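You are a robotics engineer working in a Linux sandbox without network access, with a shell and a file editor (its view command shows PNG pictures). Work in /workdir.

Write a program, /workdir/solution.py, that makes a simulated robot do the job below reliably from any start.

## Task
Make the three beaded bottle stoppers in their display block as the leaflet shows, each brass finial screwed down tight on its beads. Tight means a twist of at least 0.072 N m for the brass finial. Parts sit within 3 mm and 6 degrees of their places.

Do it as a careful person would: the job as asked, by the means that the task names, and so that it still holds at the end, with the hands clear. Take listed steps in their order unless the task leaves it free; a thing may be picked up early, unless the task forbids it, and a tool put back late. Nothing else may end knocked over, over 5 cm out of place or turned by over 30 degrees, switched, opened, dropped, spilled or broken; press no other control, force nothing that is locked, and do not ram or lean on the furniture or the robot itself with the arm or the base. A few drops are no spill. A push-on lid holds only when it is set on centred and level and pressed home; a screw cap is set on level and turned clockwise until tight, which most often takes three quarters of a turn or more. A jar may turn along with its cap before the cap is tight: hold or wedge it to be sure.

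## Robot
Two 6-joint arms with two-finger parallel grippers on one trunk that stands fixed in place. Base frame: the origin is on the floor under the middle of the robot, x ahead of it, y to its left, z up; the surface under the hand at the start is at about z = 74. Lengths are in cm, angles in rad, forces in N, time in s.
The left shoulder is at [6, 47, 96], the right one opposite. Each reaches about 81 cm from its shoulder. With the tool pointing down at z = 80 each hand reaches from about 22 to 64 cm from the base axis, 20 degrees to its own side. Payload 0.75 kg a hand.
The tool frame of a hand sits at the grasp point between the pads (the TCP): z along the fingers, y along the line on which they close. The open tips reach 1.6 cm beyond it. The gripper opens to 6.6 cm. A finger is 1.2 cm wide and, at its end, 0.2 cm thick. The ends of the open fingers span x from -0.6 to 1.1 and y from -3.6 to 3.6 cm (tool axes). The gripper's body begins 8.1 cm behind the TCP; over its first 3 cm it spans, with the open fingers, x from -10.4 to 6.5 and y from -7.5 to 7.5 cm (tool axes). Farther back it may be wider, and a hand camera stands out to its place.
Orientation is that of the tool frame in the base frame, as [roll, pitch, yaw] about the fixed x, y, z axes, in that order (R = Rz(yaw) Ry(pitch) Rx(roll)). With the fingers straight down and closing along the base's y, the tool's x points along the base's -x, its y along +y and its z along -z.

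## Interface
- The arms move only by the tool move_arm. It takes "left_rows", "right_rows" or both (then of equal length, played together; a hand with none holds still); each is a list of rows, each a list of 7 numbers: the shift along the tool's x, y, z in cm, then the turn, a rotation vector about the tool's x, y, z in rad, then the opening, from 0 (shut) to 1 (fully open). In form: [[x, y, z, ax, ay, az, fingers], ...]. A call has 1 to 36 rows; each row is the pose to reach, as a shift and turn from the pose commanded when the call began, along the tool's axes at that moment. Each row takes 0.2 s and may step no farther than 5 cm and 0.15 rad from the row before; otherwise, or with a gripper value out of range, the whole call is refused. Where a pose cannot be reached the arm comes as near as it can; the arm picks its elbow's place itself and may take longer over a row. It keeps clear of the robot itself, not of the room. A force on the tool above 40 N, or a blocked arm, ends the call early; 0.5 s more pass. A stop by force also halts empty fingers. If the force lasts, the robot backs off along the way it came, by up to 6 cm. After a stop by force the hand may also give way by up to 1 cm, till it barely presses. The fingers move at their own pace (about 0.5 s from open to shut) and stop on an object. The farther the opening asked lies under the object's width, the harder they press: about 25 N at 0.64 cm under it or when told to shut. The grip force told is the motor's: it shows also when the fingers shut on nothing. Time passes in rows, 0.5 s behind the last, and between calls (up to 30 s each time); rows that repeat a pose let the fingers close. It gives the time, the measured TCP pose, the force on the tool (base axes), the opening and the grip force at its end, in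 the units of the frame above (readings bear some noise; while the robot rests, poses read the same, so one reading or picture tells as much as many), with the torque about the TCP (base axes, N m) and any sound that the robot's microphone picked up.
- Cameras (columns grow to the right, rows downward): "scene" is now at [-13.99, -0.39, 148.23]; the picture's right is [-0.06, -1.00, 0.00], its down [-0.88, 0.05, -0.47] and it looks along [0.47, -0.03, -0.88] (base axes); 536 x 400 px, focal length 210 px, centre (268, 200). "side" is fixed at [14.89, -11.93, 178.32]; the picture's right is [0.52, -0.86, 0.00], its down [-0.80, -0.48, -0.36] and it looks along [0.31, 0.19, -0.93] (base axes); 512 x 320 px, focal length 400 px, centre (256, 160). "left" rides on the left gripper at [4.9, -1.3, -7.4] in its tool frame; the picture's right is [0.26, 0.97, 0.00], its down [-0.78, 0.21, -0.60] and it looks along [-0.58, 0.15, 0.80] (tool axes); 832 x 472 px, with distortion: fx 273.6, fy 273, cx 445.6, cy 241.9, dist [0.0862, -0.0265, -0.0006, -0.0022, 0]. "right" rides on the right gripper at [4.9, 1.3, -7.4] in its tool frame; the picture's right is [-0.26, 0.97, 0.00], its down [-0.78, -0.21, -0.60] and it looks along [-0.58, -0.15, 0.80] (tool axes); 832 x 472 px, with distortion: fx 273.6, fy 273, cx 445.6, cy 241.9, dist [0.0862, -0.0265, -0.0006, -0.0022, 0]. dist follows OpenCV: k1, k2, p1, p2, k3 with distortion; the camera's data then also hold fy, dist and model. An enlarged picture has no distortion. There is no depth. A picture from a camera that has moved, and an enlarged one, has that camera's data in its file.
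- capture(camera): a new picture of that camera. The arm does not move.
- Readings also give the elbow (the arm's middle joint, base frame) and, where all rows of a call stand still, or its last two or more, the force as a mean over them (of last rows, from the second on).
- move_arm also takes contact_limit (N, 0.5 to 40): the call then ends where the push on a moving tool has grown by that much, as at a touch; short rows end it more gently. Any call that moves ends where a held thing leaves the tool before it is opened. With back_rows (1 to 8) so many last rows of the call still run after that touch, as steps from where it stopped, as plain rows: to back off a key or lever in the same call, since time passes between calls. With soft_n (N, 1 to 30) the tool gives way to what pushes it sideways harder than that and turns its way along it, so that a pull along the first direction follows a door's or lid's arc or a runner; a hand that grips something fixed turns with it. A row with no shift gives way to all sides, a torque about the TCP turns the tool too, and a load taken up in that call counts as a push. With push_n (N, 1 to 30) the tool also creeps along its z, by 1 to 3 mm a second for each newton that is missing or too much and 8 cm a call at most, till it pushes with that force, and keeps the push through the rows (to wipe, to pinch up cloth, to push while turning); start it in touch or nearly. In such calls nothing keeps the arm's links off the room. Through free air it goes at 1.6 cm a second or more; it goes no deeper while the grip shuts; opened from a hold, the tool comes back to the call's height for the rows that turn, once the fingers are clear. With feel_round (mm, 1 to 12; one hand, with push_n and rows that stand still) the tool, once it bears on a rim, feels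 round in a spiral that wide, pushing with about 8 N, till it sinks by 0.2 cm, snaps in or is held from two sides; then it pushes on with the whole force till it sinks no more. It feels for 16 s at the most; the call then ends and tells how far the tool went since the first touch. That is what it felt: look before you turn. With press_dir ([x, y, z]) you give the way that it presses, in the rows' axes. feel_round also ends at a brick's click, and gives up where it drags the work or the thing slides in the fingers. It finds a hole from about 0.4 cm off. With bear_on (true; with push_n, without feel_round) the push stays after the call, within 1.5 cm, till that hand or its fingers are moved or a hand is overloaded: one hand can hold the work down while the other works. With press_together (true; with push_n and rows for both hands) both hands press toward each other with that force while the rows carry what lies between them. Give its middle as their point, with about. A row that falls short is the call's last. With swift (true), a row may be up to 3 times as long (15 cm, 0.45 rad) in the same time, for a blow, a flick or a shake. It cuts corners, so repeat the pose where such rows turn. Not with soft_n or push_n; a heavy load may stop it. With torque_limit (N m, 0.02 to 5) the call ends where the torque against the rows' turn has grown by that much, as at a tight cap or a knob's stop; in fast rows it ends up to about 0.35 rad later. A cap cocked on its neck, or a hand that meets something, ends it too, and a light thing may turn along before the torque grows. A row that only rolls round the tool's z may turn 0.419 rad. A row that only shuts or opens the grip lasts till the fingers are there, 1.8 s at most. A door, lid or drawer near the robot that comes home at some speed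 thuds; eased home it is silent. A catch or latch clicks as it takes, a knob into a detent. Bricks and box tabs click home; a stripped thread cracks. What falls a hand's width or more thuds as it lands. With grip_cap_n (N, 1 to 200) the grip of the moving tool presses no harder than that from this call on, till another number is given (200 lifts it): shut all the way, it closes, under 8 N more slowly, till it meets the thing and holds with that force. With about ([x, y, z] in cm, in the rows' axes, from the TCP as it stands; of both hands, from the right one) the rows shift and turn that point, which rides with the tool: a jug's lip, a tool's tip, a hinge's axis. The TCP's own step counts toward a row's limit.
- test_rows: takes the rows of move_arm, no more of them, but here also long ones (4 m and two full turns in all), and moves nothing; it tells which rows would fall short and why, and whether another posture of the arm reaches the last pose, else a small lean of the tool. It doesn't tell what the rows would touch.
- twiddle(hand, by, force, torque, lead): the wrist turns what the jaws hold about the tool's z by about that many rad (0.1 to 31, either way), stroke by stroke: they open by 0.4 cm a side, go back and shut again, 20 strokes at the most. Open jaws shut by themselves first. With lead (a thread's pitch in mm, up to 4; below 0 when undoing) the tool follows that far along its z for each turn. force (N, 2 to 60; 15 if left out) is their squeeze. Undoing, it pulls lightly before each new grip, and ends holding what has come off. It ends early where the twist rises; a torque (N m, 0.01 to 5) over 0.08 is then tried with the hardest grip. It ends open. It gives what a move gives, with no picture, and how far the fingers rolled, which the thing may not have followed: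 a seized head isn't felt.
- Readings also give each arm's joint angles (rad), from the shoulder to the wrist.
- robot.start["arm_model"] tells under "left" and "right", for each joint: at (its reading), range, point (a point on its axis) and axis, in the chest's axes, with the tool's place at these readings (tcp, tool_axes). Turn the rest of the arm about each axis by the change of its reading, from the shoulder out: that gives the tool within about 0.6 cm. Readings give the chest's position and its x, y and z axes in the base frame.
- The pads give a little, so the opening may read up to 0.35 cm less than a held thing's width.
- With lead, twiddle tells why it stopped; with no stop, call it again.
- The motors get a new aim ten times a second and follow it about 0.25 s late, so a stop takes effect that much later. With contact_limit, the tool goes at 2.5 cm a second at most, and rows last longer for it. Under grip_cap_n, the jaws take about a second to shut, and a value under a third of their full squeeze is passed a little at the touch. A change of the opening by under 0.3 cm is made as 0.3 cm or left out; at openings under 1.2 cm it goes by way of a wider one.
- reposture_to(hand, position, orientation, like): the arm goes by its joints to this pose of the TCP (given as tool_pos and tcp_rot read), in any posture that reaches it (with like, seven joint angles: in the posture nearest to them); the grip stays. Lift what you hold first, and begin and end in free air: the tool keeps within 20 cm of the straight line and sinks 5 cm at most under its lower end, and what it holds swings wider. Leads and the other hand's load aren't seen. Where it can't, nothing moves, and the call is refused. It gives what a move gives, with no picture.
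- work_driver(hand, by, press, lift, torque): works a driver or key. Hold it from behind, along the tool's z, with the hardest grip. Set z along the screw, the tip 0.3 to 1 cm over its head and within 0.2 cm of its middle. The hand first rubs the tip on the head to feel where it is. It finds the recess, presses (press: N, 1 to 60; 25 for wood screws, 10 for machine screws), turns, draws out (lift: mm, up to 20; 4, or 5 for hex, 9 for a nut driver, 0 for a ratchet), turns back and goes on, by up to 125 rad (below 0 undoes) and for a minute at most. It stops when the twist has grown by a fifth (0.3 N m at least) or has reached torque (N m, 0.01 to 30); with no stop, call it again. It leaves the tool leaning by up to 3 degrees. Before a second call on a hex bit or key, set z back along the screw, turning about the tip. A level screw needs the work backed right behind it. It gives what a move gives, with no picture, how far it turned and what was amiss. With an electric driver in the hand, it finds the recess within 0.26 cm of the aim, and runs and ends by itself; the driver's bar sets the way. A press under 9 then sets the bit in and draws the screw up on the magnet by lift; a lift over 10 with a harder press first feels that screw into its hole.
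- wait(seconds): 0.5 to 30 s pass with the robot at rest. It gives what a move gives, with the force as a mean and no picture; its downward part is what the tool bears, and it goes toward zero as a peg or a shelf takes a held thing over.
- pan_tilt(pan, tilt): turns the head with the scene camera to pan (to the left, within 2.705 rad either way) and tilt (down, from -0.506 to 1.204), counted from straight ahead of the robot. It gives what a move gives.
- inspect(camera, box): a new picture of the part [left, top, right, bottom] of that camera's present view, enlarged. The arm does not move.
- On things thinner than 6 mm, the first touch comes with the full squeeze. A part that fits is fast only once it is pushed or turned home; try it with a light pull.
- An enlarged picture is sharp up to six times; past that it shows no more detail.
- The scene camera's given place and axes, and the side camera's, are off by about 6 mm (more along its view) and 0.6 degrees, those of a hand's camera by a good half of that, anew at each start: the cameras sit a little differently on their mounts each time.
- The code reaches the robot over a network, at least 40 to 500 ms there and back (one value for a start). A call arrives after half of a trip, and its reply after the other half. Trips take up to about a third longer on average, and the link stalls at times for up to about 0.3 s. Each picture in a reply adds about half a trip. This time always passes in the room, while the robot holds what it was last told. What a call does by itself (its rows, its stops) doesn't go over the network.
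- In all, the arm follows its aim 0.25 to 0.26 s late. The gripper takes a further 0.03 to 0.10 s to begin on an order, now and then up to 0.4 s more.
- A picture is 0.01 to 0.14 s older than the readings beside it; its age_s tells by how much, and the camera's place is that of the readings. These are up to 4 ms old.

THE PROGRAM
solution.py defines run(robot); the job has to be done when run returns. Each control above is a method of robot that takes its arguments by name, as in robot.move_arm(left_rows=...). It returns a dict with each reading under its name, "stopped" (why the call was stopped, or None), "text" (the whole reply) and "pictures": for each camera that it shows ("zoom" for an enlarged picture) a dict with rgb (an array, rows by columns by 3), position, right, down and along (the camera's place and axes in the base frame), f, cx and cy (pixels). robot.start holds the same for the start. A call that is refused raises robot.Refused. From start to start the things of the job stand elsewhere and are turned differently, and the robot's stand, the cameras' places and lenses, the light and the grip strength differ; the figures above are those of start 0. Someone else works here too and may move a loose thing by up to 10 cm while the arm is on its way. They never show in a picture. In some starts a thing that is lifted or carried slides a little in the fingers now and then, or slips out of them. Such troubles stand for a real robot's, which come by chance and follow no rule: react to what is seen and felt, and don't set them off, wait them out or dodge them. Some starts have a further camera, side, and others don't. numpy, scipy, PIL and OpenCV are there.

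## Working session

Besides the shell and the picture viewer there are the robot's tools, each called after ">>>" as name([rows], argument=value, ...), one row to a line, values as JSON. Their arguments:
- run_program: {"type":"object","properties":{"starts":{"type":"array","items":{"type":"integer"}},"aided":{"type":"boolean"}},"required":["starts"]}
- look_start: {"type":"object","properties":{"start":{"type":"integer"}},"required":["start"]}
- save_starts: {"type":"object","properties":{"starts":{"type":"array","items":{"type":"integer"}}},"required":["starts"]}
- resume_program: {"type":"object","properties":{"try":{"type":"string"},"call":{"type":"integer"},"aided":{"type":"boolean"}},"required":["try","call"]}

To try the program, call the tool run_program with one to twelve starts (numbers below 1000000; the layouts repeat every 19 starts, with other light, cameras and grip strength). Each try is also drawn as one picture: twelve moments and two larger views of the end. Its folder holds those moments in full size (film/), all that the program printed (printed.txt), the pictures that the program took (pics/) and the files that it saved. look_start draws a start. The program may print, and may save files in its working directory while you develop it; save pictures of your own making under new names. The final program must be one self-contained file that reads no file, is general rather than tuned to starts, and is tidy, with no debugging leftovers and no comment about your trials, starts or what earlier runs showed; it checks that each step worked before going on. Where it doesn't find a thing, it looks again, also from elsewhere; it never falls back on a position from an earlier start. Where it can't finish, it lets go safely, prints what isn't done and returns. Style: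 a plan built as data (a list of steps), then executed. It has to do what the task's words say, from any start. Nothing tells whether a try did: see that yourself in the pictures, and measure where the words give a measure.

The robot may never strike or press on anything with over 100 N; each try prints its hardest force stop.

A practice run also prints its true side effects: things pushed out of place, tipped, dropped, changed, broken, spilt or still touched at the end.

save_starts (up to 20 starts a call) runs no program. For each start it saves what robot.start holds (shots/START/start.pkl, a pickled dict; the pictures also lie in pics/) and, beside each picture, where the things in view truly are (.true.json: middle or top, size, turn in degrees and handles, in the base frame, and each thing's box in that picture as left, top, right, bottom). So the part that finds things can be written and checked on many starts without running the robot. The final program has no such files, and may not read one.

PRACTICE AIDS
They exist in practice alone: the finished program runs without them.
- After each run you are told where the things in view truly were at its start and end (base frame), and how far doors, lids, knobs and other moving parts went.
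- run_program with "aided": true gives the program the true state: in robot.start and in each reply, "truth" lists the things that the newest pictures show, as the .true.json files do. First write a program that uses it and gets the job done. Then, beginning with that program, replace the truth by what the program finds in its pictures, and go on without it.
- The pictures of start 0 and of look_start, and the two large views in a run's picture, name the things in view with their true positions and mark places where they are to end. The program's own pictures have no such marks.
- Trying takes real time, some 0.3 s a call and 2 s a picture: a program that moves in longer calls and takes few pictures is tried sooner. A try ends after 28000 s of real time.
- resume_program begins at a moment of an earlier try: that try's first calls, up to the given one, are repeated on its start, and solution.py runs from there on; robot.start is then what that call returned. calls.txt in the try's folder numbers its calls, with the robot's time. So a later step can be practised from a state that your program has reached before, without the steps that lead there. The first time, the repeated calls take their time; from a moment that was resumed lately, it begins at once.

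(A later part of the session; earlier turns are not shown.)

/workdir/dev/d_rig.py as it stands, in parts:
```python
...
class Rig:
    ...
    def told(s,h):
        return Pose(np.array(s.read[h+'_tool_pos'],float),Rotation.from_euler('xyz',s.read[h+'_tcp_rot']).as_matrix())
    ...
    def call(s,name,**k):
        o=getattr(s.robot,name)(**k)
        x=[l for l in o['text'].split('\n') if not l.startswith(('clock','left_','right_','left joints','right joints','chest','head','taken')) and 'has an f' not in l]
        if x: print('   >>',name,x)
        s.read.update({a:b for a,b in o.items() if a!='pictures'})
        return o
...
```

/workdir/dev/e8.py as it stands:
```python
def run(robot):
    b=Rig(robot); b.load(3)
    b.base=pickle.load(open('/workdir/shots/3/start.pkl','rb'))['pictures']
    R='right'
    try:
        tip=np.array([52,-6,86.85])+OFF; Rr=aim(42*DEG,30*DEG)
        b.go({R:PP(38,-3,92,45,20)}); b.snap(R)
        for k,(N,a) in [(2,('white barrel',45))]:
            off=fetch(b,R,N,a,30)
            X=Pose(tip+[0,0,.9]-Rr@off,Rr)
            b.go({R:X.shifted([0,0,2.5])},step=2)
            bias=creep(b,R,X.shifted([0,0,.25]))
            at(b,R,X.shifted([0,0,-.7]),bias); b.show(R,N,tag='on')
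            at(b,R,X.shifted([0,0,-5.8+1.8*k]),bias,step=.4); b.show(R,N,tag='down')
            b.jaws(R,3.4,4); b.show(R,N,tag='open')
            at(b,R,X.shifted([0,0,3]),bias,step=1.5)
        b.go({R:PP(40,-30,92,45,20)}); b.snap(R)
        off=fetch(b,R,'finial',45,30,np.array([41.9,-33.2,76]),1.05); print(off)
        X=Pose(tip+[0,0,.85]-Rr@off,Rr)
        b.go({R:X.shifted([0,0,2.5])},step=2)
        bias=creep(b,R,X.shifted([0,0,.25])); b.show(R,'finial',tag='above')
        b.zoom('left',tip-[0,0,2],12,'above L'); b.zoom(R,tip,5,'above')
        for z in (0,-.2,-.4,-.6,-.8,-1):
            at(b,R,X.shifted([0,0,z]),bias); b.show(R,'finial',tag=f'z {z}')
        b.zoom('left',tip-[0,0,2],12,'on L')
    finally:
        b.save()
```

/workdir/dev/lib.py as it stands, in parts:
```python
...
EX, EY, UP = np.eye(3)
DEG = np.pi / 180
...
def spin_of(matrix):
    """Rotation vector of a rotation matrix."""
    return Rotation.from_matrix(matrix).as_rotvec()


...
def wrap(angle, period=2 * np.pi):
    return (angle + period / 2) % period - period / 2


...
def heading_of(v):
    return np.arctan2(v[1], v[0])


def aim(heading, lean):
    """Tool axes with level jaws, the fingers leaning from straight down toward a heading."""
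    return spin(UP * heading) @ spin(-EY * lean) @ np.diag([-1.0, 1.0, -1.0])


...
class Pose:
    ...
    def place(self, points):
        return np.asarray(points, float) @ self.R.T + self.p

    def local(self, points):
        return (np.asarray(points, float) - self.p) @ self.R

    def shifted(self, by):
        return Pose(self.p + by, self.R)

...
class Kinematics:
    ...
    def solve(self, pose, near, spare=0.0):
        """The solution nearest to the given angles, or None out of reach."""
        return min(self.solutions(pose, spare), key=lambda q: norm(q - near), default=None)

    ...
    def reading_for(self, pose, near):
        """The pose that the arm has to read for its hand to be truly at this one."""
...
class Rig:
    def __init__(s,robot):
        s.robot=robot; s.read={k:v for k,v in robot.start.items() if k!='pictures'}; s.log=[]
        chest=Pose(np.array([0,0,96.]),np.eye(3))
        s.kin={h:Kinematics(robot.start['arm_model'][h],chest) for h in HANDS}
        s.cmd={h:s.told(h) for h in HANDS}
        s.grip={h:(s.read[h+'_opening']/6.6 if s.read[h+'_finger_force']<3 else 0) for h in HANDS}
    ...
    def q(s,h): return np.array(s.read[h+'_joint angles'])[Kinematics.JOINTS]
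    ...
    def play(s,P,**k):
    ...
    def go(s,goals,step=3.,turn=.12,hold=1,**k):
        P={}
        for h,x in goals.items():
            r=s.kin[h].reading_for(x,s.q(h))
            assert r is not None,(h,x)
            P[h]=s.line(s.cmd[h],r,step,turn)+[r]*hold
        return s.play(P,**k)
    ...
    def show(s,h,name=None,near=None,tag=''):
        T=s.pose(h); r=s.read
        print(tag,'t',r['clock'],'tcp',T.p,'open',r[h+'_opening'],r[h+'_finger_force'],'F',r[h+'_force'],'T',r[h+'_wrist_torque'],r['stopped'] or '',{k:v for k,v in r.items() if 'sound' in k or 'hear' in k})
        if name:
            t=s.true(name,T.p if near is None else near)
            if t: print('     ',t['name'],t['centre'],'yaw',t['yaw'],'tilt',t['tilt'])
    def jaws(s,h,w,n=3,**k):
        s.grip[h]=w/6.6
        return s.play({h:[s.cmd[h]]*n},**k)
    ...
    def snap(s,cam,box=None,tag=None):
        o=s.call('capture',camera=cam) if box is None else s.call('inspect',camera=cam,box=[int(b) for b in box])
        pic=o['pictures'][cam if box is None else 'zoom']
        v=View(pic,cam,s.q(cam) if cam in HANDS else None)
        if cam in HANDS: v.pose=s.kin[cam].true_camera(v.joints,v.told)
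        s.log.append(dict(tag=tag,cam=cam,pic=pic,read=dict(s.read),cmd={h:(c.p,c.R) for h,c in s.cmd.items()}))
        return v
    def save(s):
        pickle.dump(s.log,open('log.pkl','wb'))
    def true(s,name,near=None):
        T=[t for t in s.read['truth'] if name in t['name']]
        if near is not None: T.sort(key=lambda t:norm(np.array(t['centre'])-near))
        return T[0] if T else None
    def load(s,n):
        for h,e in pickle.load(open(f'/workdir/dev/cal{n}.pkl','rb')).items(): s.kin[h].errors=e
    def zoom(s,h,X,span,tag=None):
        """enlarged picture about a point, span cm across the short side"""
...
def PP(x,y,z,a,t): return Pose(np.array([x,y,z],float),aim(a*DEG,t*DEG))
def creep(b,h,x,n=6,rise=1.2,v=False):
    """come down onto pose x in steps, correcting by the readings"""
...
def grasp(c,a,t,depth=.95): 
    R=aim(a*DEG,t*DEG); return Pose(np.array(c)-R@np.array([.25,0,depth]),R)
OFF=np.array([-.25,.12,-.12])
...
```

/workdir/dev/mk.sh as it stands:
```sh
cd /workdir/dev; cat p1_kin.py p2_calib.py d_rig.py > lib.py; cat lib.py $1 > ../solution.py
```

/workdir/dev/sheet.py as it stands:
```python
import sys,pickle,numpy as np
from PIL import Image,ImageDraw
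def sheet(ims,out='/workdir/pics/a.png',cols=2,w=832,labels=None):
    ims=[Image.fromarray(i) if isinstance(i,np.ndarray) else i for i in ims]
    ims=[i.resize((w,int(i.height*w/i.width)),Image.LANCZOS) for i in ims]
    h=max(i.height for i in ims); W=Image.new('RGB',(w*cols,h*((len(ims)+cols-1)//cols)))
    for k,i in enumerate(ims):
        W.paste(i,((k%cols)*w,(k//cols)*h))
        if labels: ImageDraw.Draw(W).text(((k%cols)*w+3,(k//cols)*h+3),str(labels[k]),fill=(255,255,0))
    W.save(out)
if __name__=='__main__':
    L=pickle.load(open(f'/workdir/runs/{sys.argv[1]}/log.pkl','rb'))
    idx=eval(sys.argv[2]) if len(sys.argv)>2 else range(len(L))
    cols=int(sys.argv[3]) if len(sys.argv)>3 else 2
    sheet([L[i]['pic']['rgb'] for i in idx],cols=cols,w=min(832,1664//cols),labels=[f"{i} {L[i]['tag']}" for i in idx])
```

>>> resume_program(try="010_start3", call=98, aided=true)

```text
start 3: the program ran to its end; ended at 216 s after 61 calls; force stops 0; side effects: stopper finial is still touched; picture: runs/011_start3/film.png
truly, at the start (base frame, cm): stopper stem middle [52.1, -18.0, 76.5], turned -90.0 degrees; teal cube bead middle [29.6, 3.2, 76.1], turned 7.0 degrees; white round bead middle [40.8, 12.2, 76.1], turned 173.0 degrees; pink barrel bead middle [59.9, 5.6, 76.1], turned -135.0 degrees; stopper stem middle [52.1, -24.2, 76.5], turned -90.0 degrees; purple cube bead middle [56.7, 26.2, 76.1], turned -86.0 degrees; yellow round bead middle [53.7, 38.1, 76.1], turned -136.0 degrees; teal barrel bead middle [38.9, 3.1, 76.1], turned 164.0 degrees; stopper stem middle [52.1, -30.4, 76.5], turned -90.0 degrees; pink cube bead middle [48.7, 40.1, 76.1], turned 111.0 degrees; blue round bead middle [43.5, 6.4, 76.1], turned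 -137.0 degrees; white barrel bead middle [38.3, -1.0, 76.1], turned -29.0 degrees; brass finial middle [49.4, -34.6, 76.1], turned -102.0 degrees; brass finial middle [38.3, 7.6, 76.1], turned -130.0 degrees; brass finial middle [41.9, -33.2, 76.1], turned 64.0 degrees; beige project board middle [45.5, 1.0, 75.1], turned -90.0 degrees
truly, at the end (base frame, cm): stopper stem middle [52.1, -18.0, 76.5], turned -90.0 degrees; teal cube bead middle [52.1, -5.8, 81.7], turned -48.0 degrees; white round bead middle [40.8, 12.2, 76.1], turned 173.0 degrees; pink barrel bead middle [59.9, 5.6, 76.1], turned -135.0 degrees; stopper stem middle [52.1, -5.9, 81.5], turned -78.0 degrees; purple cube bead middle [56.7, 26.2, 76.1], turned -86.0 degrees; yellow round bead middle [53.7, 38.1, 76.1], turned -136.0 degrees; teal barrel bead middle [38.9, 3.1, 76.1], turned 164.0 degrees; stopper stem middle [52.1, -30.4, 76.5], turned -90.0 degrees; pink cube bead middle [48.7, 40.1, 76.1], turned 111.0 degrees; blue round bead middle [52.1, -5.8, 83.5], turned -140.0 degrees; white barrel bead middle [52.2, -5.7, 85.3], turned -27.0 degrees; brass finial middle [49.4, -34.6, 76.1], turned -102.0 degrees; brass finial middle [38.3, 7.6, 76.1], turned -130.0 degrees; brass finial middle [52.3, -5.7, 87.5], turned 63.0 degrees; display block middle [52.0, 1.0, 77.3], turned -90.0 degrees
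closed t 155.1 tcp [37.93 -0.96 77.07] open 1.61 23.6 F [0.2, 0.8, 1.2] T [-0.07, 0.05, -0.06]  {}
      white barrel bead [38.3, -0.9, 76.1] yaw -28.0 tilt 1
on t 170.5 tcp [51.63 -6.08 87.93] open 1.59 23.0 F [0.1, 0.2, 0.5] T [-0.03, 0.09, 0.01]  {}
      white barrel bead [51.9, -6.1, 87.0] yaw -30.0 tilt 1
down t 172.1 tcp [51.69 -5.98 86.51] open 1.59 22.9 F [-0.3, 0.2, 0.8] T [-0.05, 0.04, -0.01]  {}
      white barrel bead [52.0, -6.0, 85.6] yaw -30.0 tilt 0
open t 173.5 tcp [51.62 -5.99 86.33] open 3.38 0.2 F [-0.9, -0.8, 0.1] T [-0.06, -0.04, -0.02]  {}
      white barrel bead [51.9, -6.0, 85.3] yaw -29.0 tilt 0
closed t 193.4 tcp [ 41.4  -33.4   76.99] open 1.46 22.7 F [-0.7, -0.5, 4.2] T [0.0, -0.02, -0.02]  {}
      brass finial [41.8, -33.1, 76.1] yaw 65.0 tilt 0
[0.15 0.2  1.08]
above t 207.9 tcp [51.53 -6.29 88.94] open 1.46 23.0 F [-0.9, 0.4, 0.6] T [-0.11, 0.11, -0.01]  {}
      brass finial [52.0, -6.1, 87.9] yaw 62.0 tilt 0
z 0 t 209.7 tcp [51.51 -6.1  88.62] open 1.46 22.8 F [0.0, 0.9, 0.2] T [-0.08, 0.08, 0.01]  {}
      brass finial [52.0, -5.9, 87.6] yaw 63.0 tilt 1
z -0.2 t 210.9 tcp [51.53 -6.08 88.47] open 1.46 23.2 F [-0.8, -0.2, 3.4] T [-0.09, 0.07, -0.02]  {}
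      brass finial [52.0, -5.9, 87.5] yaw 63.0 tilt 1
z -0.4 t 212.1 tcp [51.57 -6.03 88.48] open 1.46 23.4 F [-1.0, -1.2, 2.4] T [-0.08, 0.07, 0.0]  {}
      brass finial [52.1, -5.9, 87.5] yaw 63.0 tilt 1
z -0.6 t 213.3 tcp [51.63 -5.99 88.46] open 1.46 22.4 F [-1.3, -0.4, 4.7] T [-0.09, 0.11, 0.02]  {}
      brass finial [52.2, -5.8, 87.5] yaw 63.0 tilt 1
z -0.8 t 214.6 tcp [51.71 -5.94 88.48] open 1.46 22.4 F [-1.0, -0.5, 5.6] T [-0.09, 0.08, 0.03]  {}
      brass finial [52.2, -5.8, 87.5] yaw 63.0 tilt 2
z -1 t 215.8 tcp [51.74 -5.92 88.48] open 1.46 22.8 F [-1.0, 0.1, 8.3] T [-0.06, 0.08, 0.03]  {}
      brass finial [52.2, -5.7, 87.5] yaw 63.0 tilt 2
```

```bash
cd /workdir; cat > dev/e9.py <<'EOF'
def run(robot):
    b=Rig(robot); b.load(3)
    b.base=pickle.load(open('/workdir/shots/3/start.pkl','rb'))['pictures']
    R='right'
    def rep(tag):
        b.show(R,'finial',tag=tag)
        for n in ('stem','barrel','cube'):
            t=b.true(n,np.array([52,-6,83.])); print('        ',n,t['centre'],t['yaw'],t['tilt'])
    try:
        b.snap(R)
        T=b.pose(R); C=T.place([.15,.2,1.08]); print(C)
        C[:2]=np.array([52,-6])+OFF[:2]
        K=b.kin[R]
        for a in range(-90,120,10):
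            X=Pose(C-aim(a*DEG,30*DEG)@np.array([.15,.2,1.08]),aim(a*DEG,30*DEG))
            print(a,K.solve(X,b.q(R)))
        def pose(a,dz,lat=.2): 
            Rr=aim(a*DEG,30*DEG); return Pose(C+UP*dz-Rr@np.array([.15,lat,1.08]),Rr)
        def arc(a0,a1,dz,lat=.2,**k):
            n=int(abs(a1-a0)/6)+1
            P=[K.reading_for(pose(a,dz,lat),b.q(R)) for a in np.linspace(a0,a1,n+1)]
            return b.play({R:P},**k)
        arc(42,42,-.2); rep('start')
        arc(42,-15,-.2); rep('turned')
        for i in range(4):
            b.jaws(R,2.6,3); rep('open')
            arc(-15,105,0,0); b.jaws(R,0,4); rep('closed')
            arc(105,-15,-.2,0); rep('turned')
        b.zoom('left',C-[0,0,2],12,'on L'); b.zoom(R,C,5,'R')
    finally:
        b.save()
EOF
sh dev/mk.sh e9.py; tail -3 runs/011_start3/calls.txt
```

```text
157 214.6 s move_arm
158 215.8 s move_arm
159 215.9 s inspect
```

>>> resume_program(try="011_start3", call=154, aided=true)

```text
start 3: the program ran to its end; ended at 269 s after 21 calls; force stops 0; side effects: stopper finial is still touched; picture: runs/012_start3/film.png
truly, at the start (base frame, cm): stopper stem middle [52.1, -18.0, 76.5], turned -90.0 degrees; teal cube bead middle [29.6, 3.2, 76.1], turned 7.0 degrees; white round bead middle [40.8, 12.2, 76.1], turned 173.0 degrees; pink barrel bead middle [59.9, 5.6, 76.1], turned -135.0 degrees; stopper stem middle [52.1, -24.2, 76.5], turned -90.0 degrees; purple cube bead middle [56.7, 26.2, 76.1], turned -86.0 degrees; yellow round bead middle [53.7, 38.1, 76.1], turned -136.0 degrees; teal barrel bead middle [38.9, 3.1, 76.1], turned 164.0 degrees; stopper stem middle [52.1, -30.4, 76.5], turned -90.0 degrees; pink cube bead middle [48.7, 40.1, 76.1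], turned 111.0 degrees; blue round bead middle [43.5, 6.4, 76.1], turned -137.0 degrees; white barrel bead middle [38.3, -1.0, 76.1], turned -29.0 degrees; brass finial middle [49.4, -34.6, 76.1], turned -102.0 degrees; brass finial middle [38.3, 7.6, 76.1], turned -130.0 degrees; brass finial middle [41.9, -33.2, 76.1], turned 64.0 degrees; beige project board middle [45.5, 1.0, 75.1], turned -90.0 degrees
truly, at the end (base frame, cm): stopper stem middle [52.1, -18.0, 76.5], turned -90.0 degrees; teal cube bead middle [51.8, -6.0, 81.7], turned -76.0 degrees; white round bead middle [40.8, 12.2, 76.1], turned 173.0 degrees; pink barrel bead middle [59.9, 5.6, 76.1], turned -135.0 degrees; stopper stem middle [51.9, -6.1, 81.5], turned -107.0 degrees; purple cube bead middle [56.7, 26.2, 76.1], turned -86.0 degrees; yellow round bead middle [53.7, 38.1, 76.1], turned -136.0 degrees; teal barrel bead middle [38.9, 3.1, 76.1], turned 164.0 degrees; stopper stem middle [52.1, -30.4, 76.5], turned -90.0 degrees; pink cube bead middle [48.7, 40.1, 76.1], turned 111.0 degrees; blue round bead middle [51.8, -6.0, 83.5], turned -168.0 degrees; white barrel bead middle [51.8, -6.1, 85.3], turned -56.0 degrees; brass finial middle [49.4, -34.6, 76.1], turned -102.0 degrees; brass finial middle [38.3, 7.6, 76.1], turned -130.0 degrees; brass finial middle [51.7, -6.1, 87.4], turned -113.0 degrees; display block middle [52.0, 1.0, 77.3], turned -90.0 degrees
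9 tcp [51.07 -5.77 87.89] open 2.57 0.0 F [-1.3, -3.1, -0.3] T [-0.03, 0.01, 0.0]  {}
      brass finial [52.0, -6.1, 87.4] yaw -116.0 tilt 0
         stem [52.0, -6.1, 81.5] -85.0 0
         barrel [51.9, -6.1, 85.3] -34.0 0
         cube [52.0, -6.0, 81.7] -55.0 0
closed t 236.6 tcp [51.73 -6.49 87.96] open 1.51 22.6 F [-4.3, -2.7, 0.2] T [0.1, -0.15, -0.08]  {}
      brass finial [51.7, -6.1, 87.5] yaw -116.0 tilt 2
         stem [51.9, -6.1, 81.5] -85.0 2
         barrel [51.7, -6.1, 85.3] -33.0 2
         cube [51.8, -6.1, 81.7] -54.0 2
turned t 241.7 tcp [51.11 -5.77 87.9 ] open 1.48 23.0 F [-4.5, -3.1, 0.0] T [0.18, 0.0, 0.06]  {}
      brass finial [51.7, -6.2, 87.4] yaw 128.0 tilt 2
         stem [51.9, -6.1, 81.5] -94.0 2
         barrel [51.8, -6.1, 85.3] -42.0 2
         cube [51.9, -6.1, 81.7] -63.0 2
open t 243.6 tcp [51.12 -5.76 87.87] open 2.57 0.0 F [1.4, 0.9, -0.2] T [-0.04, 0.02, -0.01]  {}
      brass finial [52.0, -6.1, 87.4] yaw 128.0 tilt 0
         stem [52.0, -6.1, 81.5] -94.0 0
         barrel [52.0, -6.0, 85.3] -42.0 0
         cube [52.0, -6.0, 81.7] -63.0 0
closed t 250.4 tcp [51.84 -6.51 87.94] open 1.43 23.1 F [-4.3, -2.8, -0.6] T [0.1, -0.13, -0.05]  {}
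      brass finial [51.7, -6.1, 87.4] yaw 128.0 tilt 1
         stem [51.9, -6.1, 81.5] -93.0 2
         barrel [51.7, -6.1, 85.3] -42.0 2
         cube [51.8, -6.0, 81.7] -62.0 2
turned t 255.4 tcp [51.09 -5.71 87.89] open 1.4 22.6 F [-2.6, -2.9, 0.4] T [0.21, -0.13, 0.06]  {}
      brass finial [51.8, -6.1, 87.4] yaw 8.0 tilt 1
         stem [51.9, -6.1, 81.5] -102.0 1
         barrel [51.8, -6.1, 85.3] -51.0 1
         cube [51.9, -6.1, 81.7] -71.0 1
open t 257.3 tcp [51.09 -5.75 88.07] open 2.6 0.0 F [-3.3, -4.9, 0.0] T [0.08, -0.04, 0.01]  {}
      brass finial [51.9, -6.1, 87.4] yaw 8.0 tilt 0
         stem [51.9, -6.1, 81.5] -102.0 0
         barrel [52.0, -6.0, 85.3] -50.0 0
         cube [51.9, -6.0, 81.7] -71.0 0
closed t 263.9 tcp [51.79 -6.47 87.94] open 1.51 23.1 F [-6.2, -3.5, -0.3] T [0.07, -0.04, -0.07]  {}
      brass finial [51.7, -6.1, 87.4] yaw 9.0 tilt 2
         stem [51.9, -6.1, 81.5] -102.0 2
         barrel [51.8, -6.1, 85.3] -50.0 2
         cube [51.8, -6.1, 81.7] -71.0 2
turned t 269.0 tcp [51.07 -5.69 87.89] open 1.48 23.1 F [-2.3, -2.2, 0.3] T [0.24, -0.06, 0.05]  {}
      brass finial [51.7, -6.1, 87.4] yaw -113.0 tilt 2
         stem [51.9, -6.1, 81.5] -107.0 2
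         barrel [51.8, -6.1, 85.3] -56.0 2
         cube [51.9, -6.0, 81.7] -76.0 2
```

```bash
cd /workdir; head -60 runs/012_start3/printed.txt; python3 dev/sheet.py 012_start3 "[1,2]" 2
```

```text
[51.7  -5.64 87.45]
-90 None
-80 None
-70 None
-60 None
-50 None
-40 None
-30 [ 0.9   1.04  0.53 -0.52  1.49  1.45]
-20 [ 0.89  0.92  0.78 -0.51  1.3   1.35]
-10 [ 0.88  0.83  0.94 -0.5   1.14  1.21]
0 [ 0.86  0.77  1.07 -0.47  1.    1.05]
10 [ 0.83  0.72  1.16 -0.41  0.88  0.86]
20 [ 0.8   0.68  1.22 -0.32  0.79  0.63]
30 [ 0.77  0.66  1.26 -0.19  0.72  0.36]
40 [ 0.74  0.65  1.27 -0.03  0.69  0.05]
50 [ 0.7   0.66  1.26  0.13  0.71 -0.25]
60 [ 0.67  0.68  1.23  0.27  0.76 -0.53]
70 [ 0.64  0.71  1.17  0.38  0.85 -0.78]
80 [ 0.61  0.76  1.08  0.45  0.96 -0.98]
90 [ 0.59  0.82  0.97  0.49  1.1  -1.15]
100 [ 0.57  0.9   0.81  0.51  1.25 -1.29]
110 [ 0.57  1.02  0.59  0.52  1.43 -1.4 ]
start t 212.1 tcp [51.57 -6.05 88.45] open 1.46 23.0 F [-0.4, 1.5, 5.2] T [0.0, 0.14, 0.03]  {}
      brass finial [52.1, -5.9, 87.5] yaw 62.0 tilt 1
         stem [52.0, -5.9, 81.5] -78.0 1
         barrel [52.0, -5.9, 85.3] -27.0 1
         cube [52.0, -5.9, 81.7] -48.0 1
turned t 214.9 tcp [51.23 -5.79 88.46] open 1.46 23.2 F [-1.5, -2.1, 2.7] T [0.11, 0.01, 0.07]  {}
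      brass finial [51.9, -6.2, 87.5] yaw 6.0 tilt 1
         stem [52.0, -6.1, 81.5] -81.0 1
         barrel [52.0, -6.1, 85.3] -31.0 1
         cube [52.0, -6.1, 81.7] -51.0 1
open t 216.3 tcp [51.26 -5.86 88.33] open 2.55 0.0 F [-0.3, -0.2, 1.8] T [-0.01, 0.0, -0.01]  {}
      brass finial [52.0, -6.1, 87.5] yaw 6.0 tilt 0
         stem [52.0, -6.1, 81.5] -81.0 0
         barrel [52.0, -6.0, 85.3] -30.0 0
         cube [52.1, -6.0, 81.7] -51.0 0
closed t 223.0 tcp [51.77 -6.47 87.97] open 1.48 23.5 F [-5.3, -3.5, -0.2] T [0.1, -0.05, -0.04]  {}
      brass finial [51.7, -6.1, 87.5] yaw 7.0 tilt 2
         stem [51.9, -6.1, 81.5] -81.0 2
         barrel [51.7, -6.1, 85.3] -29.0 2
         cube [51.8, -6.1, 81.7] -50.0 2
turned t 228.1 tcp [51.13 -5.71 87.89] open 1.48 23.0 F [-3.7, -3.0, 0.8] T [0.24, -0.05, 0.04]  {}
      brass finial [51.8, -6.1, 87.5] yaw -116.0 tilt 1
         stem [51.9, -6.1, 81.5] -85.0 1
         barrel [51.8, -6.1, 85.3] -34.0 1
         cube [51.9, -6.0, 81.7] -55.0 1
open t 229.9 tcp [51.07 -5.77 87.89] open 2.57 0.0 F [-1.3, -3.1, -0.3] T [-0.03, 0.01, 0.0]  {}
      brass finial [52.0, -6.1, 87.4] yaw -116.0 tilt 0
         stem [52.0, -6.1, 81.5] -85.0 0
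         barrel [51.9, -6.1, 85.3] -34.0 0
         cube [52.0, -6.0, 81.7] -55.0 0
closed t 236.6 tcp [51.73 -6.49 87.96] open 1.51 22.6 F [-4.3, -2.7, 0.2] T [0.1, -0.15, -0.08]  {}
      brass finial [51.7, -6.1, 87.5] yaw -116.0 tilt 2
         stem [51.9, -6.1, 81.5] -85.0 2
         barrel [51.7, -6.1, 85.3] -33.0 2
         cube [51.8, -6.1, 81.7] -54.0 2
turned t 241.7 tcp [51.11 -5.77 87.9 ] open 1.48 23.0 F [-4.5, -3.1, 0.0] T [0.18, 0.0, 0.06]  {}
      brass finial [51.7, -6.2, 87.4] yaw 128.0 tilt 2
         stem [51.9, -6.1, 81.5] -94.0 2
```

View /workdir/pics/a.png

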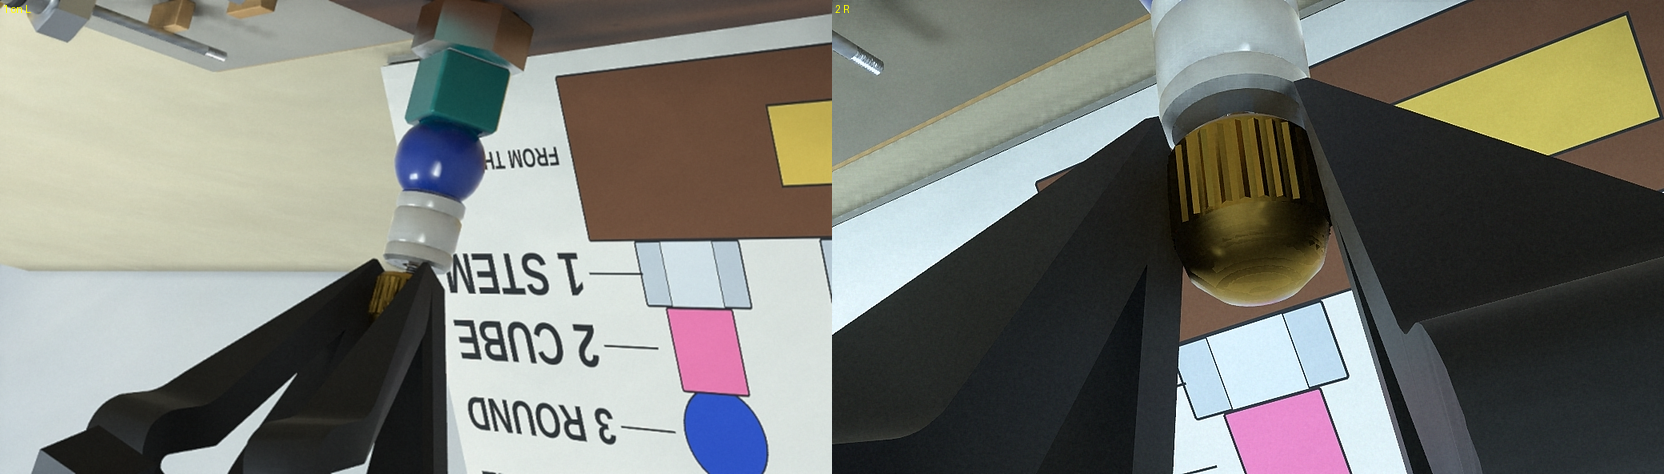

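```bash
cd /workdir; cat >> dev/d_rig.py <<'EOF'
def rows(b,h,seq,**k):
    """seq: list of (read pose, opening cm)"""
    for i in range(0,len(seq),36):
        c=b.cmd[h]; part=seq[i:i+36]
        o=b.call('move_arm',**{h+'_rows':[[*map(float,c.local(x.p)),*map(float,spin_of(c.R.T@x.R)),float(w/6.6)] for x,w in part]},**k)
        b.cmd[h]=part[-1][0]; b.grip[h]=part[-1][1]/6.6
        if o['stopped']:
            print('STOP',o['stopped']); b.cmd[h]=b.told(h); break
    return o
EOF
cat > dev/e10.py <<'EOF'
def run(robot):
    b=Rig(robot); b.load(3)
    b.base=pickle.load(open('/workdir/shots/3/start.pkl','rb'))['pictures']
    R='right'; S=dict(rel=None,tot=0)
    def rep(tag):
        f=b.true('finial',np.array([52,-6,87.])); s=b.true('stem',np.array([52,-6,81.])); r=b.read
        rel=f['yaw']-s['yaw']
        if S['rel'] is not None: S['tot']+=wrap(rel-S['rel'],360)
        S['rel']=rel
        print(tag,r['clock'],b.pose(R).p,r[R+'_opening'],r[R+'_force'],r[R+'_wrist_torque'],f['centre'],f['yaw'],s['yaw'],s['tilt'],'tot',S['tot'])
    try:
        b.snap(R)
        C=np.array([51.8,-5.85,87.4])
        K=b.kin[R]
        def pose(a,dz): 
            Rr=aim(a*DEG,30*DEG); return K.reading_for(Pose(C+UP*dz-Rr@np.array([.2,0,.9]),Rr),b.q(R))
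        rep('start')
        rows(b,R,[(b.cmd[R],2.6)]*3+[(pose(-15,.3),2.6)]*2)
        for i in range(20):
            A=np.linspace(-15,97,15)
            rows(b,R,[(pose(a,.3),2.6) for a in A]+[(pose(97,.3),2.6),(pose(97,.3),0),(pose(97,.3),0)]+[(pose(a,.2),0) for a in A[::-1]])
            rep(f'turned {i}')
            rows(b,R,[(b.cmd[R],2.6)]*2)
        b.zoom('left',C-[0,0,2],12,'on L'); b.zoom(R,C,5,'R')
    finally:
        b.save()
EOF
sh dev/mk.sh e10.py; tail -4 runs/012_start3/calls.txt
```

```text
172 263.9 s move_arm
173 269.0 s move_arm
174 269.1 s inspect
175 269.3 s inspect
```

>>> resume_program(try="012_start3", call=173, aided=true)

```text
start 3: the program ran to its end; ended at 468 s after 44 calls; force stops 0; side effects: none; picture: runs/013_start3/film.png
truly, at the start (base frame, cm): stopper stem middle [52.1, -18.0, 76.5], turned -90.0 degrees; teal cube bead middle [29.6, 3.2, 76.1], turned 7.0 degrees; white round bead middle [40.8, 12.2, 76.1], turned 173.0 degrees; pink barrel bead middle [59.9, 5.6, 76.1], turned -135.0 degrees; stopper stem middle [52.1, -24.2, 76.5], turned -90.0 degrees; purple cube bead middle [56.7, 26.2, 76.1], turned -86.0 degrees; yellow round bead middle [53.7, 38.1, 76.1], turned -136.0 degrees; teal barrel bead middle [38.9, 3.1, 76.1], turned 164.0 degrees; stopper stem middle [52.1, -30.4, 76.5], turned -90.0 degrees; pink cube bead middle [48.7, 40.1, 76.1], turned 111.0 degrees; blue round bead middle [43.5, 6.4, 76.1], turned -137.0 degrees; white barrel bead middle [38.3, -1.0, 76.1], turned -29.0 degrees; brass finial middle [49.4, -34.6, 76.1], turned -102.0 degrees; brass finial middle [38.3, 7.6, 76.1], turned -130.0 degrees; brass finial middle [41.9, -33.2, 76.1], turned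 64.0 degrees; beige project board middle [45.5, 1.0, 75.1], turned -90.0 degrees
truly, at the end (base frame, cm): stopper stem middle [52.1, -18.0, 76.5], turned -90.0 degrees; teal cube bead middle [52.0, -6.1, 81.7], turned 90.0 degrees; white round bead middle [40.8, 12.2, 76.1], turned 174.0 degrees; pink barrel bead middle [59.9, 5.6, 76.1], turned -135.0 degrees; stopper stem middle [52.0, -6.0, 81.5], turned 59.0 degrees; purple cube bead middle [56.7, 26.2, 76.1], turned -86.0 degrees; yellow round bead middle [53.7, 38.1, 76.1], turned -136.0 degrees; teal barrel bead middle [38.9, 3.1, 76.1], turned 164.0 degrees; stopper stem middle [52.1, -30.4, 76.5], turned -90.0 degrees; pink cube bead middle [48.7, 40.1, 76.1], turned 111.0 degrees; blue round bead middle [52.1, -6.1, 83.5], turned -2.0 degrees; white barrel bead middle [52.0, -6.0, 85.3], turned 156.0 degrees; brass finial middle [49.4, -34.6, 76.1], turned -102.0 degrees; brass finial middle [38.3, 7.6, 76.1], turned -130.0 degrees; brass finial middle [52.0, -6.0, 87.0], turned -162.0 degrees; display block middle [52.0, 1.0, 77.3], turned -90.0 degrees
 87.4] -113.0 -107.0 2 tot 0
turned 0 279.4 [51.44 -5.75 88.44] 1.46 [-3.8, -3.3, 0.1] [0.15, 0.0, 0.04] [52.3, -6.2, 87.4] 138.0 -111.0 2 tot -105.0
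turned 1 289.3 [51.47 -5.78 88.44] 1.51 [-3.9, -4.1, 1.7] [0.1, -0.01, 0.04] [52.2, -6.2, 87.4] 26.0 -116.0 2 tot -212.0
turned 2 299.2 [51.49 -5.8  88.39] 1.46 [-4.5, -3.8, -0.5] [0.16, -0.04, 0.03] [52.2, -6.2, 87.3] -84.0 -124.0 1 tot -314.0
turned 3 309.1 [51.52 -5.85 88.41] 1.51 [-3.3, -3.3, 0.7] [0.14, -0.06, 0.05] [52.2, -6.3, 87.3] 164.0 -128.0 2 tot -422.0
turned 4 319.0 [51.43 -5.8  88.39] 1.46 [-4.1, -3.7, 0.8] [0.19, -0.04, 0.04] [52.2, -6.2, 87.3] 53.0 -132.0 2 tot -529.0
turned 5 329.1 [51.5  -5.76 88.4 ] 1.51 [-3.3, -3.1, -0.8] [0.23, -0.02, 0.06] [52.2, -6.2, 87.3] -58.0 -135.0 2 tot -637.0
turned 6 337.9 [51.49 -5.79 88.44] 1.46 [-3.5, -2.8, 0.4] [0.18, -0.05, 0.02] [52.3, -6.2, 87.3] -170.0 -138.0 2 tot -746.0
turned 7 347.8 [51.44 -5.77 88.42] 1.51 [-3.7, -4.0, 0.7] [0.19, 0.02, 0.02] [52.2, -6.2, 87.2] 79.0 -141.0 1 tot -854.0
turned 8 357.7 [51.51 -5.89 88.38] 1.46 [-4.2, -3.3, 0.2] [0.2, -0.01, 0.05] [52.3, -6.3, 87.2] -34.0 -148.0 2 tot -960.0
turned 9 367.6 [51.52 -5.77 88.38] 1.51 [-4.1, -3.4, 0.0] [0.16, 0.03, 0.03] [52.2, -6.2, 87.2] -143.0 -152.0 2 tot -1065.0
turned 10 377.5 [51.54 -5.84 88.41] 1.48 [-4.4, -3.7, 0.2] [0.18, -0.02, 0.05] [52.2, -6.3, 87.2] 104.0 -158.0 2 tot -1172.0
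turned 11 387.5 [51.48 -5.76 88.42] 1.48 [-3.0, -3.3, 1.5] [0.16, -0.01, 0.04] [52.2, -6.2, 87.1] -6.0 -162.0 1 tot -1278.0
turned 12 397.5 [51.51 -5.83 88.4 ] 1.48 [-4.0, -3.5, 0.2] [0.16, -0.02, 0.03] [52.2, -6.3, 87.1] -118.0 -170.0 2 tot -1382.0
turned 13 407.1 [51.43 -5.76 88.36] 1.48 [-6.1, -4.6, 0.4] [0.17, 0.01, 0.07] [52.1, -6.2, 87.1] 132.0 -174.0 1 tot -1488.0
turned 14 416.8 [51.56 -5.85 88.41] 1.48 [-4.5, -3.8, -0.1] [0.19, -0.06, 0.02] [52.2, -6.2, 87.1] 20.0 -177.0 2 tot -1597.0
turned 15 426.7 [51.49 -5.81 88.38] 1.46 [-2.9, -3.3, 0.7] [0.18, -0.03, 0.01] [52.2, -6.2, 87.1] -88.0 122.0 1 tot -1644.0
turned 16 436.2 [51.45 -5.78 88.4 ] 1.48 [-4.0, -3.4, 0.6] [0.19, -0.04, 0.07] [52.1, -6.2, 87.1] 162.0 18.0 1 tot -1650.0
turned 17 446.1 [51.56 -5.89 88.44] 1.46 [-3.0, -3.2, -0.2] [0.19, -0.06, 0.03] [52.2, -6.3, 87.1] 52.0 -91.0 2 tot -1651.0
turned 18 456.0 [51.49 -5.77 88.41] 1.48 [-3.1, -3.6, -0.6] [0.25, -0.03, 0.02] [52.2, -6.2, 87.1] -50.0 171.0 1 tot -1655.0
turned 19 465.9 [51.53 -5.85 88.4 ] 1.48 [-3.1, -3.3, -0.8] [0.17, -0.04, 0.02] [52.2, -6.3, 87.1] -162.0 60.0 2 tot -1656.0
```

```bash
cd /workdir; cat > dev/e11.py <<'EOF'
def run(robot):
    b=Rig(robot); b.load(3)
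    b.base=pickle.load(open('/workdir/shots/3/start.pkl','rb'))['pictures']
    R='right'; S=dict(rel=None,tot=0)
    def rep(tag):
        f=b.true('finial',np.array([52,-6,87.])); s=b.true('stem',np.array([52,-6,81.])); r=b.read
        rel=f['yaw']-s['yaw']
        if S['rel'] is not None: S['tot']+=wrap(rel-S['rel'],360)
        S['rel']=rel
        print(tag,b.pose(R).p,round(heading_of(b.pose(R).R[:,2])/DEG),r[R+'_opening'],r[R+'_force'],r[R+'_wrist_torque'],f['centre'],f['yaw'],s['yaw'],s['tilt'],'tot',S['tot'])
    try:
        b.snap(R)
        C=np.array([51.7,-5.85,87.05])
        K=b.kin[R]
        def pose(a,dz): 
            Rr=aim(a*DEG,30*DEG); return K.reading_for(Pose(C+UP*dz-Rr@np.array([.2,0,.9]),Rr),b.q(R))
        rep('start')
        rows(b,R,[(pose(a,.5),2.6) for a in np.linspace(-15,65,12)])
        for dz in (0.3,-.7,-1.5,-2.3,-3):
            rows(b,R,[(pose(a,.5),2.6) for a in np.linspace(25,65,7)][(-1 if dz>0 else 0):]+[(pose(65,.3),2.6),(pose(65,.3),0),(pose(65,.3),0)])
            rows(b,R,[(pose(65,z),0) for z in np.linspace(.3,dz,8)]); rep(f'pressed {dz}')
            for a in (55,45,35,25):
                rows(b,R,[(pose(x,dz),0) for x in np.linspace(a+10,a,4)[1:]]); rep(f'   {a}')
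            rows(b,R,[(pose(25,z),0) for z in np.linspace(dz,.3,5)]+[(pose(25,.5),2.6)]*2); rep('  open')
    finally:
        b.save()
EOF
sh dev/mk.sh e11.py; tail -4 runs/013_start3/calls.txt
```

```text
214 465.9 s move_arm
215 467.9 s move_arm
216 468.1 s inspect
217 468.2 s inspect
```

>>> resume_program(try="013_start3", call=215, aided=true)

```text
start 3: the program ran to its end; ended at 532 s after 37 calls; force stops 0; side effects: none; picture: runs/014_start3/film.png
truly, at the start (base frame, cm): stopper stem middle [52.1, -18.0, 76.5], turned -90.0 degrees; teal cube bead middle [29.6, 3.2, 76.1], turned 7.0 degrees; white round bead middle [40.8, 12.2, 76.1], turned 173.0 degrees; pink barrel bead middle [59.9, 5.6, 76.1], turned -135.0 degrees; stopper stem middle [52.1, -24.2, 76.5], turned -90.0 degrees; purple cube bead middle [56.7, 26.2, 76.1], turned -86.0 degrees; yellow round bead middle [53.7, 38.1, 76.1], turned -136.0 degrees; teal barrel bead middle [38.9, 3.1, 76.1], turned 164.0 degrees; stopper stem middle [52.1, -30.4, 76.5], turned -90.0 degrees; pink cube bead middle [48.7, 40.1, 76.1], turned 111.0 degrees; blue round bead middle [43.5, 6.4, 76.1], turned -137.0 degrees; white barrel bead middle [38.3, -1.0, 76.1], turned -29.0 degrees; brass finial middle [49.4, -34.6, 76.1], turned -102.0 degrees; brass finial middle [38.3, 7.6, 76.1], turned -130.0 degrees; brass finial middle [41.9, -33.2, 76.1], turned 64.0 degrees; beige project board middle [45.5, 1.0, 75.1], turned -90.0 degrees
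truly, at the end (base frame, cm): stopper stem middle [52.1, -18.0, 76.5], turned -90.0 degrees; teal cube bead middle [52.2, -5.9, 81.7], turned 18.0 degrees; white round bead middle [40.8, 12.2, 76.1], turned 174.0 degrees; pink barrel bead middle [59.9, 5.6, 76.1], turned -135.0 degrees; stopper stem middle [52.2, -5.9, 81.5], turned -12.0 degrees; purple cube bead middle [56.7, 26.2, 76.1], turned -86.0 degrees; yellow round bead middle [53.7, 38.1, 76.1], turned -136.0 degrees; teal barrel bead middle [38.9, 3.1, 76.1], turned 164.0 degrees; stopper stem middle [52.1, -30.4, 76.5], turned -90.0 degrees; pink cube bead middle [48.7, 40.1, 76.1], turned 111.0 degrees; blue round bead middle [52.2, -6.0, 83.5], turned -76.0 degrees; white barrel bead middle [52.2, -5.9, 85.3], turned 81.0 degrees; brass finial middle [38.3, 7.6, 76.1], turned -130.0 degrees; brass finial middle [52.2, -5.9, 87.0], turned 48.0 degrees; display block middle [52.1, 1.1, 77.3], turned -90.0 degrees; beige project board middle [45.5, 1.0, 75.1], turned -90.0 degrees
 45 1.46 [2.2, 1.3, 9.0] [0.0, 0.09, 0.06] [52.4, -5.6, 87.1] 156.0 18.0 4 tot -1.0
   35 [51.85 -5.83 88.03] 35 1.46 [-0.3, 1.5, 4.7] [0.17, -0.06, 0.01] [52.4, -5.7, 87.1] 146.0 8.0 3 tot -1.0
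   25 [51.63 -5.89 87.99] 25 1.46 [-4.6, -3.5, 5.0] [0.13, 0.0, 0.06] [52.3, -5.9, 87.1] 136.0 -1.0 1 tot -2.0
  open [51.42 -6.3  87.84] 24 2.55 [-2.4, -2.4, -0.6] [0.05, -0.05, 0.02] [52.1, -6.0, 87.0] 136.0 -1.0 0 tot -2.0
pressed -1.5 [52.14 -6.07 88.24] 64 1.46 [-4.7, -5.1, 11.5] [-0.01, 0.05, 0.06] [52.5, -5.6, 87.1] 136.0 -1.0 4 tot -2.0
   55 [52.1  -5.88 88.18] 54 1.46 [-4.2, -3.2, 14.3] [0.02, 0.12, 0.14] [52.6, -5.5, 87.1] 130.0 -2.0 5 tot -7.0
   45 [52.04 -5.71 88.02] 45 1.48 [-2.2, -1.4, 11.6] [0.0, 0.08, 0.06] [52.6, -5.5, 87.1] 126.0 -3.0 5 tot -10.0
   35 [51.9  -5.67 87.92] 35 1.51 [-2.3, -1.2, 7.5] [0.12, -0.04, 0.07] [52.5, -5.5, 87.1] 123.0 -7.0 4 tot -9.0
   25 [51.82 -5.83 87.88] 25 1.51 [-3.3, -3.3, 9.2] [0.14, -0.04, 0.07] [52.5, -5.8, 87.1] 114.0 -15.0 3 tot -10.0
  open [51.46 -6.19 87.86] 24 2.6 [-0.3, -0.1, 0.3] [0.0, -0.06, 0.03] [52.1, -6.0, 87.0] 114.0 -15.0 0 tot -10.0
pressed -2.3 [52.3  -5.83 88.04] 63 1.53 [-2.1, -2.3, 15.9] [-0.01, 0.13, 0.01] [52.6, -5.5, 87.1] 116.0 -13.0 5 tot -10.0
   55 [52.2  -5.72 87.8 ] 55 1.48 [-2.4, -0.9, 16.1] [0.08, 0.17, 0.09] [52.6, -5.4, 87.1] 110.0 -13.0 5 tot -16.0
   45 [52.21 -5.6  87.78] 44 1.48 [-3.8, -3.3, 15.5] [0.0, 0.15, 0.04] [52.7, -5.4, 87.1] 102.0 -13.0 5 tot -24.0
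   35 [52.09 -5.55 87.76] 35 1.48 [-4.1, -2.4, 11.8] [0.18, -0.08, 0.04] [52.7, -5.4, 87.1] 93.0 -13.0 5 tot -33.0
   25 [52.   -5.53 87.76] 26 1.48 [-5.1, -2.8, 13.2] [-0.1, -0.03, 0.06] [52.7, -5.5, 87.1] 84.0 -13.0 5 tot -42.0
  open [51.39 -6.21 87.59] 23 2.57 [-2.2, -2.3, -1.5] [0.02, -0.07, 0.01] [52.2, -5.9, 87.0] 85.0 -12.0 0 tot -42.0
pressed -3 [52.34 -5.73 87.8 ] 63 1.48 [-6.3, -4.6, 18.9] [0.03, 0.24, 0.03] [52.7, -5.4, 87.1] 85.0 -11.0 5 tot -43.0
   55 [52.3  -5.63 87.78] 54 1.46 [-7.3, -6.8, 20.5] [-0.03, 0.4, 0.14] [52.7, -5.3, 87.1] 77.0 -12.0 5 tot -50.0
   45 [52.25 -5.55 87.74] 45 1.43 [-7.7, -5.0, 20.5] [0.07, 0.16, 0.02] [52.8, -5.3, 87.1] 68.0 -12.0 6 tot -59.0
   35 [52.18 -5.5  87.72] 35 1.43 [-7.3, -6.2, 18.0] [0.08, -0.11, 0.01] [52.8, -5.4, 87.1] 59.0 -12.0 5 tot -68.0
   25 [52.08 -5.47 87.71] 26 1.43 [-7.8, -6.8, 18.4] [0.03, -0.14, 0.1] [52.8, -5.4, 87.1] 49.0 -12.0 5 tot -78.0
  open [51.45 -6.39 87.53] 23 2.65 [-0.3, -0.3, -1.0] [0.04, 0.02, -0.01] [52.2, -5.9, 87.0] 48.0 -12.0 0 tot -79.0
```

```bash
cd /workdir; cat runs/014_start3/printed.txt
```

```text
start [51.55 -5.87 88.39] -15 2.57 [-0.9, -1.5, 0.7] [0.08, -0.09, 0.0] [52.0, -6.0, 87.0] -162.0 59.0 0 tot 0
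pressed 0.3 [51.74 -6.46 88.32] 64 1.51 [-3.3, -2.2, 0.1] [0.02, -0.07, -0.07] [52.1, -6.0, 87.1] -162.0 59.0 1 tot 0.0
   55 [51.94 -6.03 88.35] 55 1.51 [3.2, 2.1, 5.7] [0.04, 0.08, 0.08] [52.4, -5.7, 87.1] -172.0 50.0 3 tot -1.0
   45 [51.85 -6.03 88.33] 45 1.51 [2.4, 2.5, 5.4] [0.02, 0.11, 0.05] [52.4, -5.7, 87.1] 179.0 40.0 3 tot 0.0
   35 [51.73 -6.1  88.33] 35 1.51 [-0.5, 0.7, 0.7] [0.13, -0.01, -0.01] [52.4, -5.9, 87.1] 168.0 30.0 2 tot -1.0
   25 [51.47 -6.17 88.3 ] 25 1.51 [-2.8, -2.8, -0.3] [0.16, -0.08, 0.01] [52.2, -6.1, 87.1] 159.0 21.0 1 tot -1.0
  open [51.58 -6.14 88.36] 24 2.6 [-0.8, -0.1, 1.0] [0.01, 0.03, 0.02] [52.1, -6.1, 87.0] 158.0 20.0 0 tot -1.0
pressed -0.7 [51.96 -6.15 88.17] 64 1.51 [-2.5, -2.2, 6.0] [-0.06, 0.14, 0.04] [52.3, -5.8, 87.1] 158.0 20.0 2 tot -1.0
   55 [52.05 -5.87 88.1 ] 55 1.48 [0.3, 0.7, 8.2] [0.07, 0.02, 0.02] [52.5, -5.6, 87.1] 156.0 19.0 4 tot -2.0
   45 [51.96 -5.79 88.04] 45 1.46 [2.2, 1.3, 9.0] [0.0, 0.09, 0.06] [52.4, -5.6, 87.1] 156.0 18.0 4 tot -1.0
   35 [51.85 -5.83 88.03] 35 1.46 [-0.3, 1.5, 4.7] [0.17, -0.06, 0.01] [52.4, -5.7, 87.1] 146.0 8.0 3 tot -1.0
   25 [51.63 -5.89 87.99] 25 1.46 [-4.6, -3.5, 5.0] [0.13, 0.0, 0.06] [52.3, -5.9, 87.1] 136.0 -1.0 1 tot -2.0
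  open [51.42 -6.3  87.84] 24 2.55 [-2.4, -2.4, -0.6] [0.05, -0.05, 0.02] [52.1, -6.0, 87.0] 136.0 -1.0 0 tot -2.0
pressed -1.5 [52.14 -6.07 88.24] 64 1.46 [-4.7, -5.1, 11.5] [-0.01, 0.05, 0.06] [52.5, -5.6, 87.1] 136.0 -1.0 4 tot -2.0
   55 [52.1  -5.88 88.18] 54 1.46 [-4.2, -3.2, 14.3] [0.02, 0.12, 0.14] [52.6, -5.5, 87.1] 130.0 -2.0 5 tot -7.0
   45 [52.04 -5.71 88.02] 45 1.48 [-2.2, -1.4, 11.6] [0.0, 0.08, 0.06] [52.6, -5.5, 87.1] 126.0 -3.0 5 tot -10.0
   35 [51.9  -5.67 87.92] 35 1.51 [-2.3, -1.2, 7.5] [0.12, -0.04, 0.07] [52.5, -5.5, 87.1] 123.0 -7.0 4 tot -9.0
   25 [51.82 -5.83 87.88] 25 1.51 [-3.3, -3.3, 9.2] [0.14, -0.04, 0.07] [52.5, -5.8, 87.1] 114.0 -15.0 3 tot -10.0
  open [51.46 -6.19 87.86] 24 2.6 [-0.3, -0.1, 0.3] [0.0, -0.06, 0.03] [52.1, -6.0, 87.0] 114.0 -15.0 0 tot -10.0
pressed -2.3 [52.3  -5.83 88.04] 63 1.53 [-2.1, -2.3, 15.9] [-0.01, 0.13, 0.01] [52.6, -5.5, 87.1] 116.0 -13.0 5 tot -10.0
   55 [52.2  -5.72 87.8 ] 55 1.48 [-2.4, -0.9, 16.1] [0.08, 0.17, 0.09] [52.6, -5.4, 87.1] 110.0 -13.0 5 tot -16.0
   45 [52.21 -5.6  87.78] 44 1.48 [-3.8, -3.3, 15.5] [0.0, 0.15, 0.04] [52.7, -5.4, 87.1] 102.0 -13.0 5 tot -24.0
   35 [52.09 -5.55 87.76] 35 1.48 [-4.1, -2.4, 11.8] [0.18, -0.08, 0.04] [52.7, -5.4, 87.1] 93.0 -13.0 5 tot -33.0
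   25 [52.   -5.53 87.76] 26 1.48 [-5.1, -2.8, 13.2] [-0.1, -0.03, 0.06] [52.7, -5.5, 87.1] 84.0 -13.0 5 tot -42.0
  open [51.39 -6.21 87.59] 23 2.57 [-2.2, -2.3, -1.5] [0.02, -0.07, 0.01] [52.2, -5.9, 87.0] 85.0 -12.0 0 tot -42.0
pressed -3 [52.34 -5.73 87.8 ] 63 1.48 [-6.3, -4.6, 18.9] [0.03, 0.24, 0.03] [52.7, -5.4, 87.1] 85.0 -11.0 5 tot -43.0
   55 [52.3  -5.63 87.78] 54 1.46 [-7.3, -6.8, 20.5] [-0.03, 0.4, 0.14] [52.7, -5.3, 87.1] 77.0 -12.0 5 tot -50.0
   45 [52.25 -5.55 87.74] 45 1.43 [-7.7, -5.0, 20.5] [0.07, 0.16, 0.02] [52.8, -5.3, 87.1] 68.0 -12.0 6 tot -59.0
   35 [52.18 -5.5  87.72] 35 1.43 [-7.3, -6.2, 18.0] [0.08, -0.11, 0.01] [52.8, -5.4, 87.1] 59.0 -12.0 5 tot -68.0
   25 [52.08 -5.47 87.71] 26 1.43 [-7.8, -6.8, 18.4] [0.03, -0.14, 0.1] [52.8, -5.4, 87.1] 49.0 -12.0 5 tot -78.0
  open [51.45 -6.39 87.53] 23 2.65 [-0.3, -0.3, -1.0] [0.04, 0.02, -0.01] [52.2, -5.9, 87.0] 48.0 -12.0 0 tot -79.0
```

```bash
cd /workdir; cat > dev/e12.py <<'EOF'
def run(robot):
    b=Rig(robot); b.load(3)
    b.base=pickle.load(open('/workdir/shots/3/start.pkl','rb'))['pictures']
    R='right'; L='left'
    try:
        b.go({R:b.pose(R).shifted([-3,0,5])}); b.go({R:PP(36,-16,97,0,0)})
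        hexc=np.array([52,-6,80.05])+OFF
        G=grasp(hexc+[0,0,.15],-61,60,.9)
        b.jaws(L,4.5)
        b.go({L:G.shifted([-3,5,4])}); b.go({L:G.shifted([0,0,1.5])},step=1)
        creep(b,L,G.shifted([0,0,.1])); b.snap(L); b.show(L,'stem',hexc,'pre')
        b.jaws(L,0,5); b.show(L,'stem',hexc,'closed')
        b.zoom(R,hexc+[0,0,3],14)
        b.go({L:G.shifted([0,0,5])},step=1); b.show(L,'stem',hexc,'up')
        b.go({L:G.shifted([-13,-3,5])},step=1.5); b.snap(L); b.show(L,'stem',tag='there'); b.show(L,'finial',b.pose(L).p+[0,0,7])
        f=np.array(b.true('finial',b.pose(L).p+[0,0,7])['centre'])+OFF
        X=grasp(f,90,0,1.2); X=Pose(f-X.R@np.array([0,0,1.2]),X.R)
        b.jaws(R,3); b.go({R:X.shifted([0,0,3])}); creep(b,R,X.shifted([0,0,.1])); b.zoom(R,f,6); b.zoom(L,f,10)
        b.show(R,'finial',f)
    finally:
        b.save()
EOF
sh dev/mk.sh e12.py
```

```text
(no output)
```

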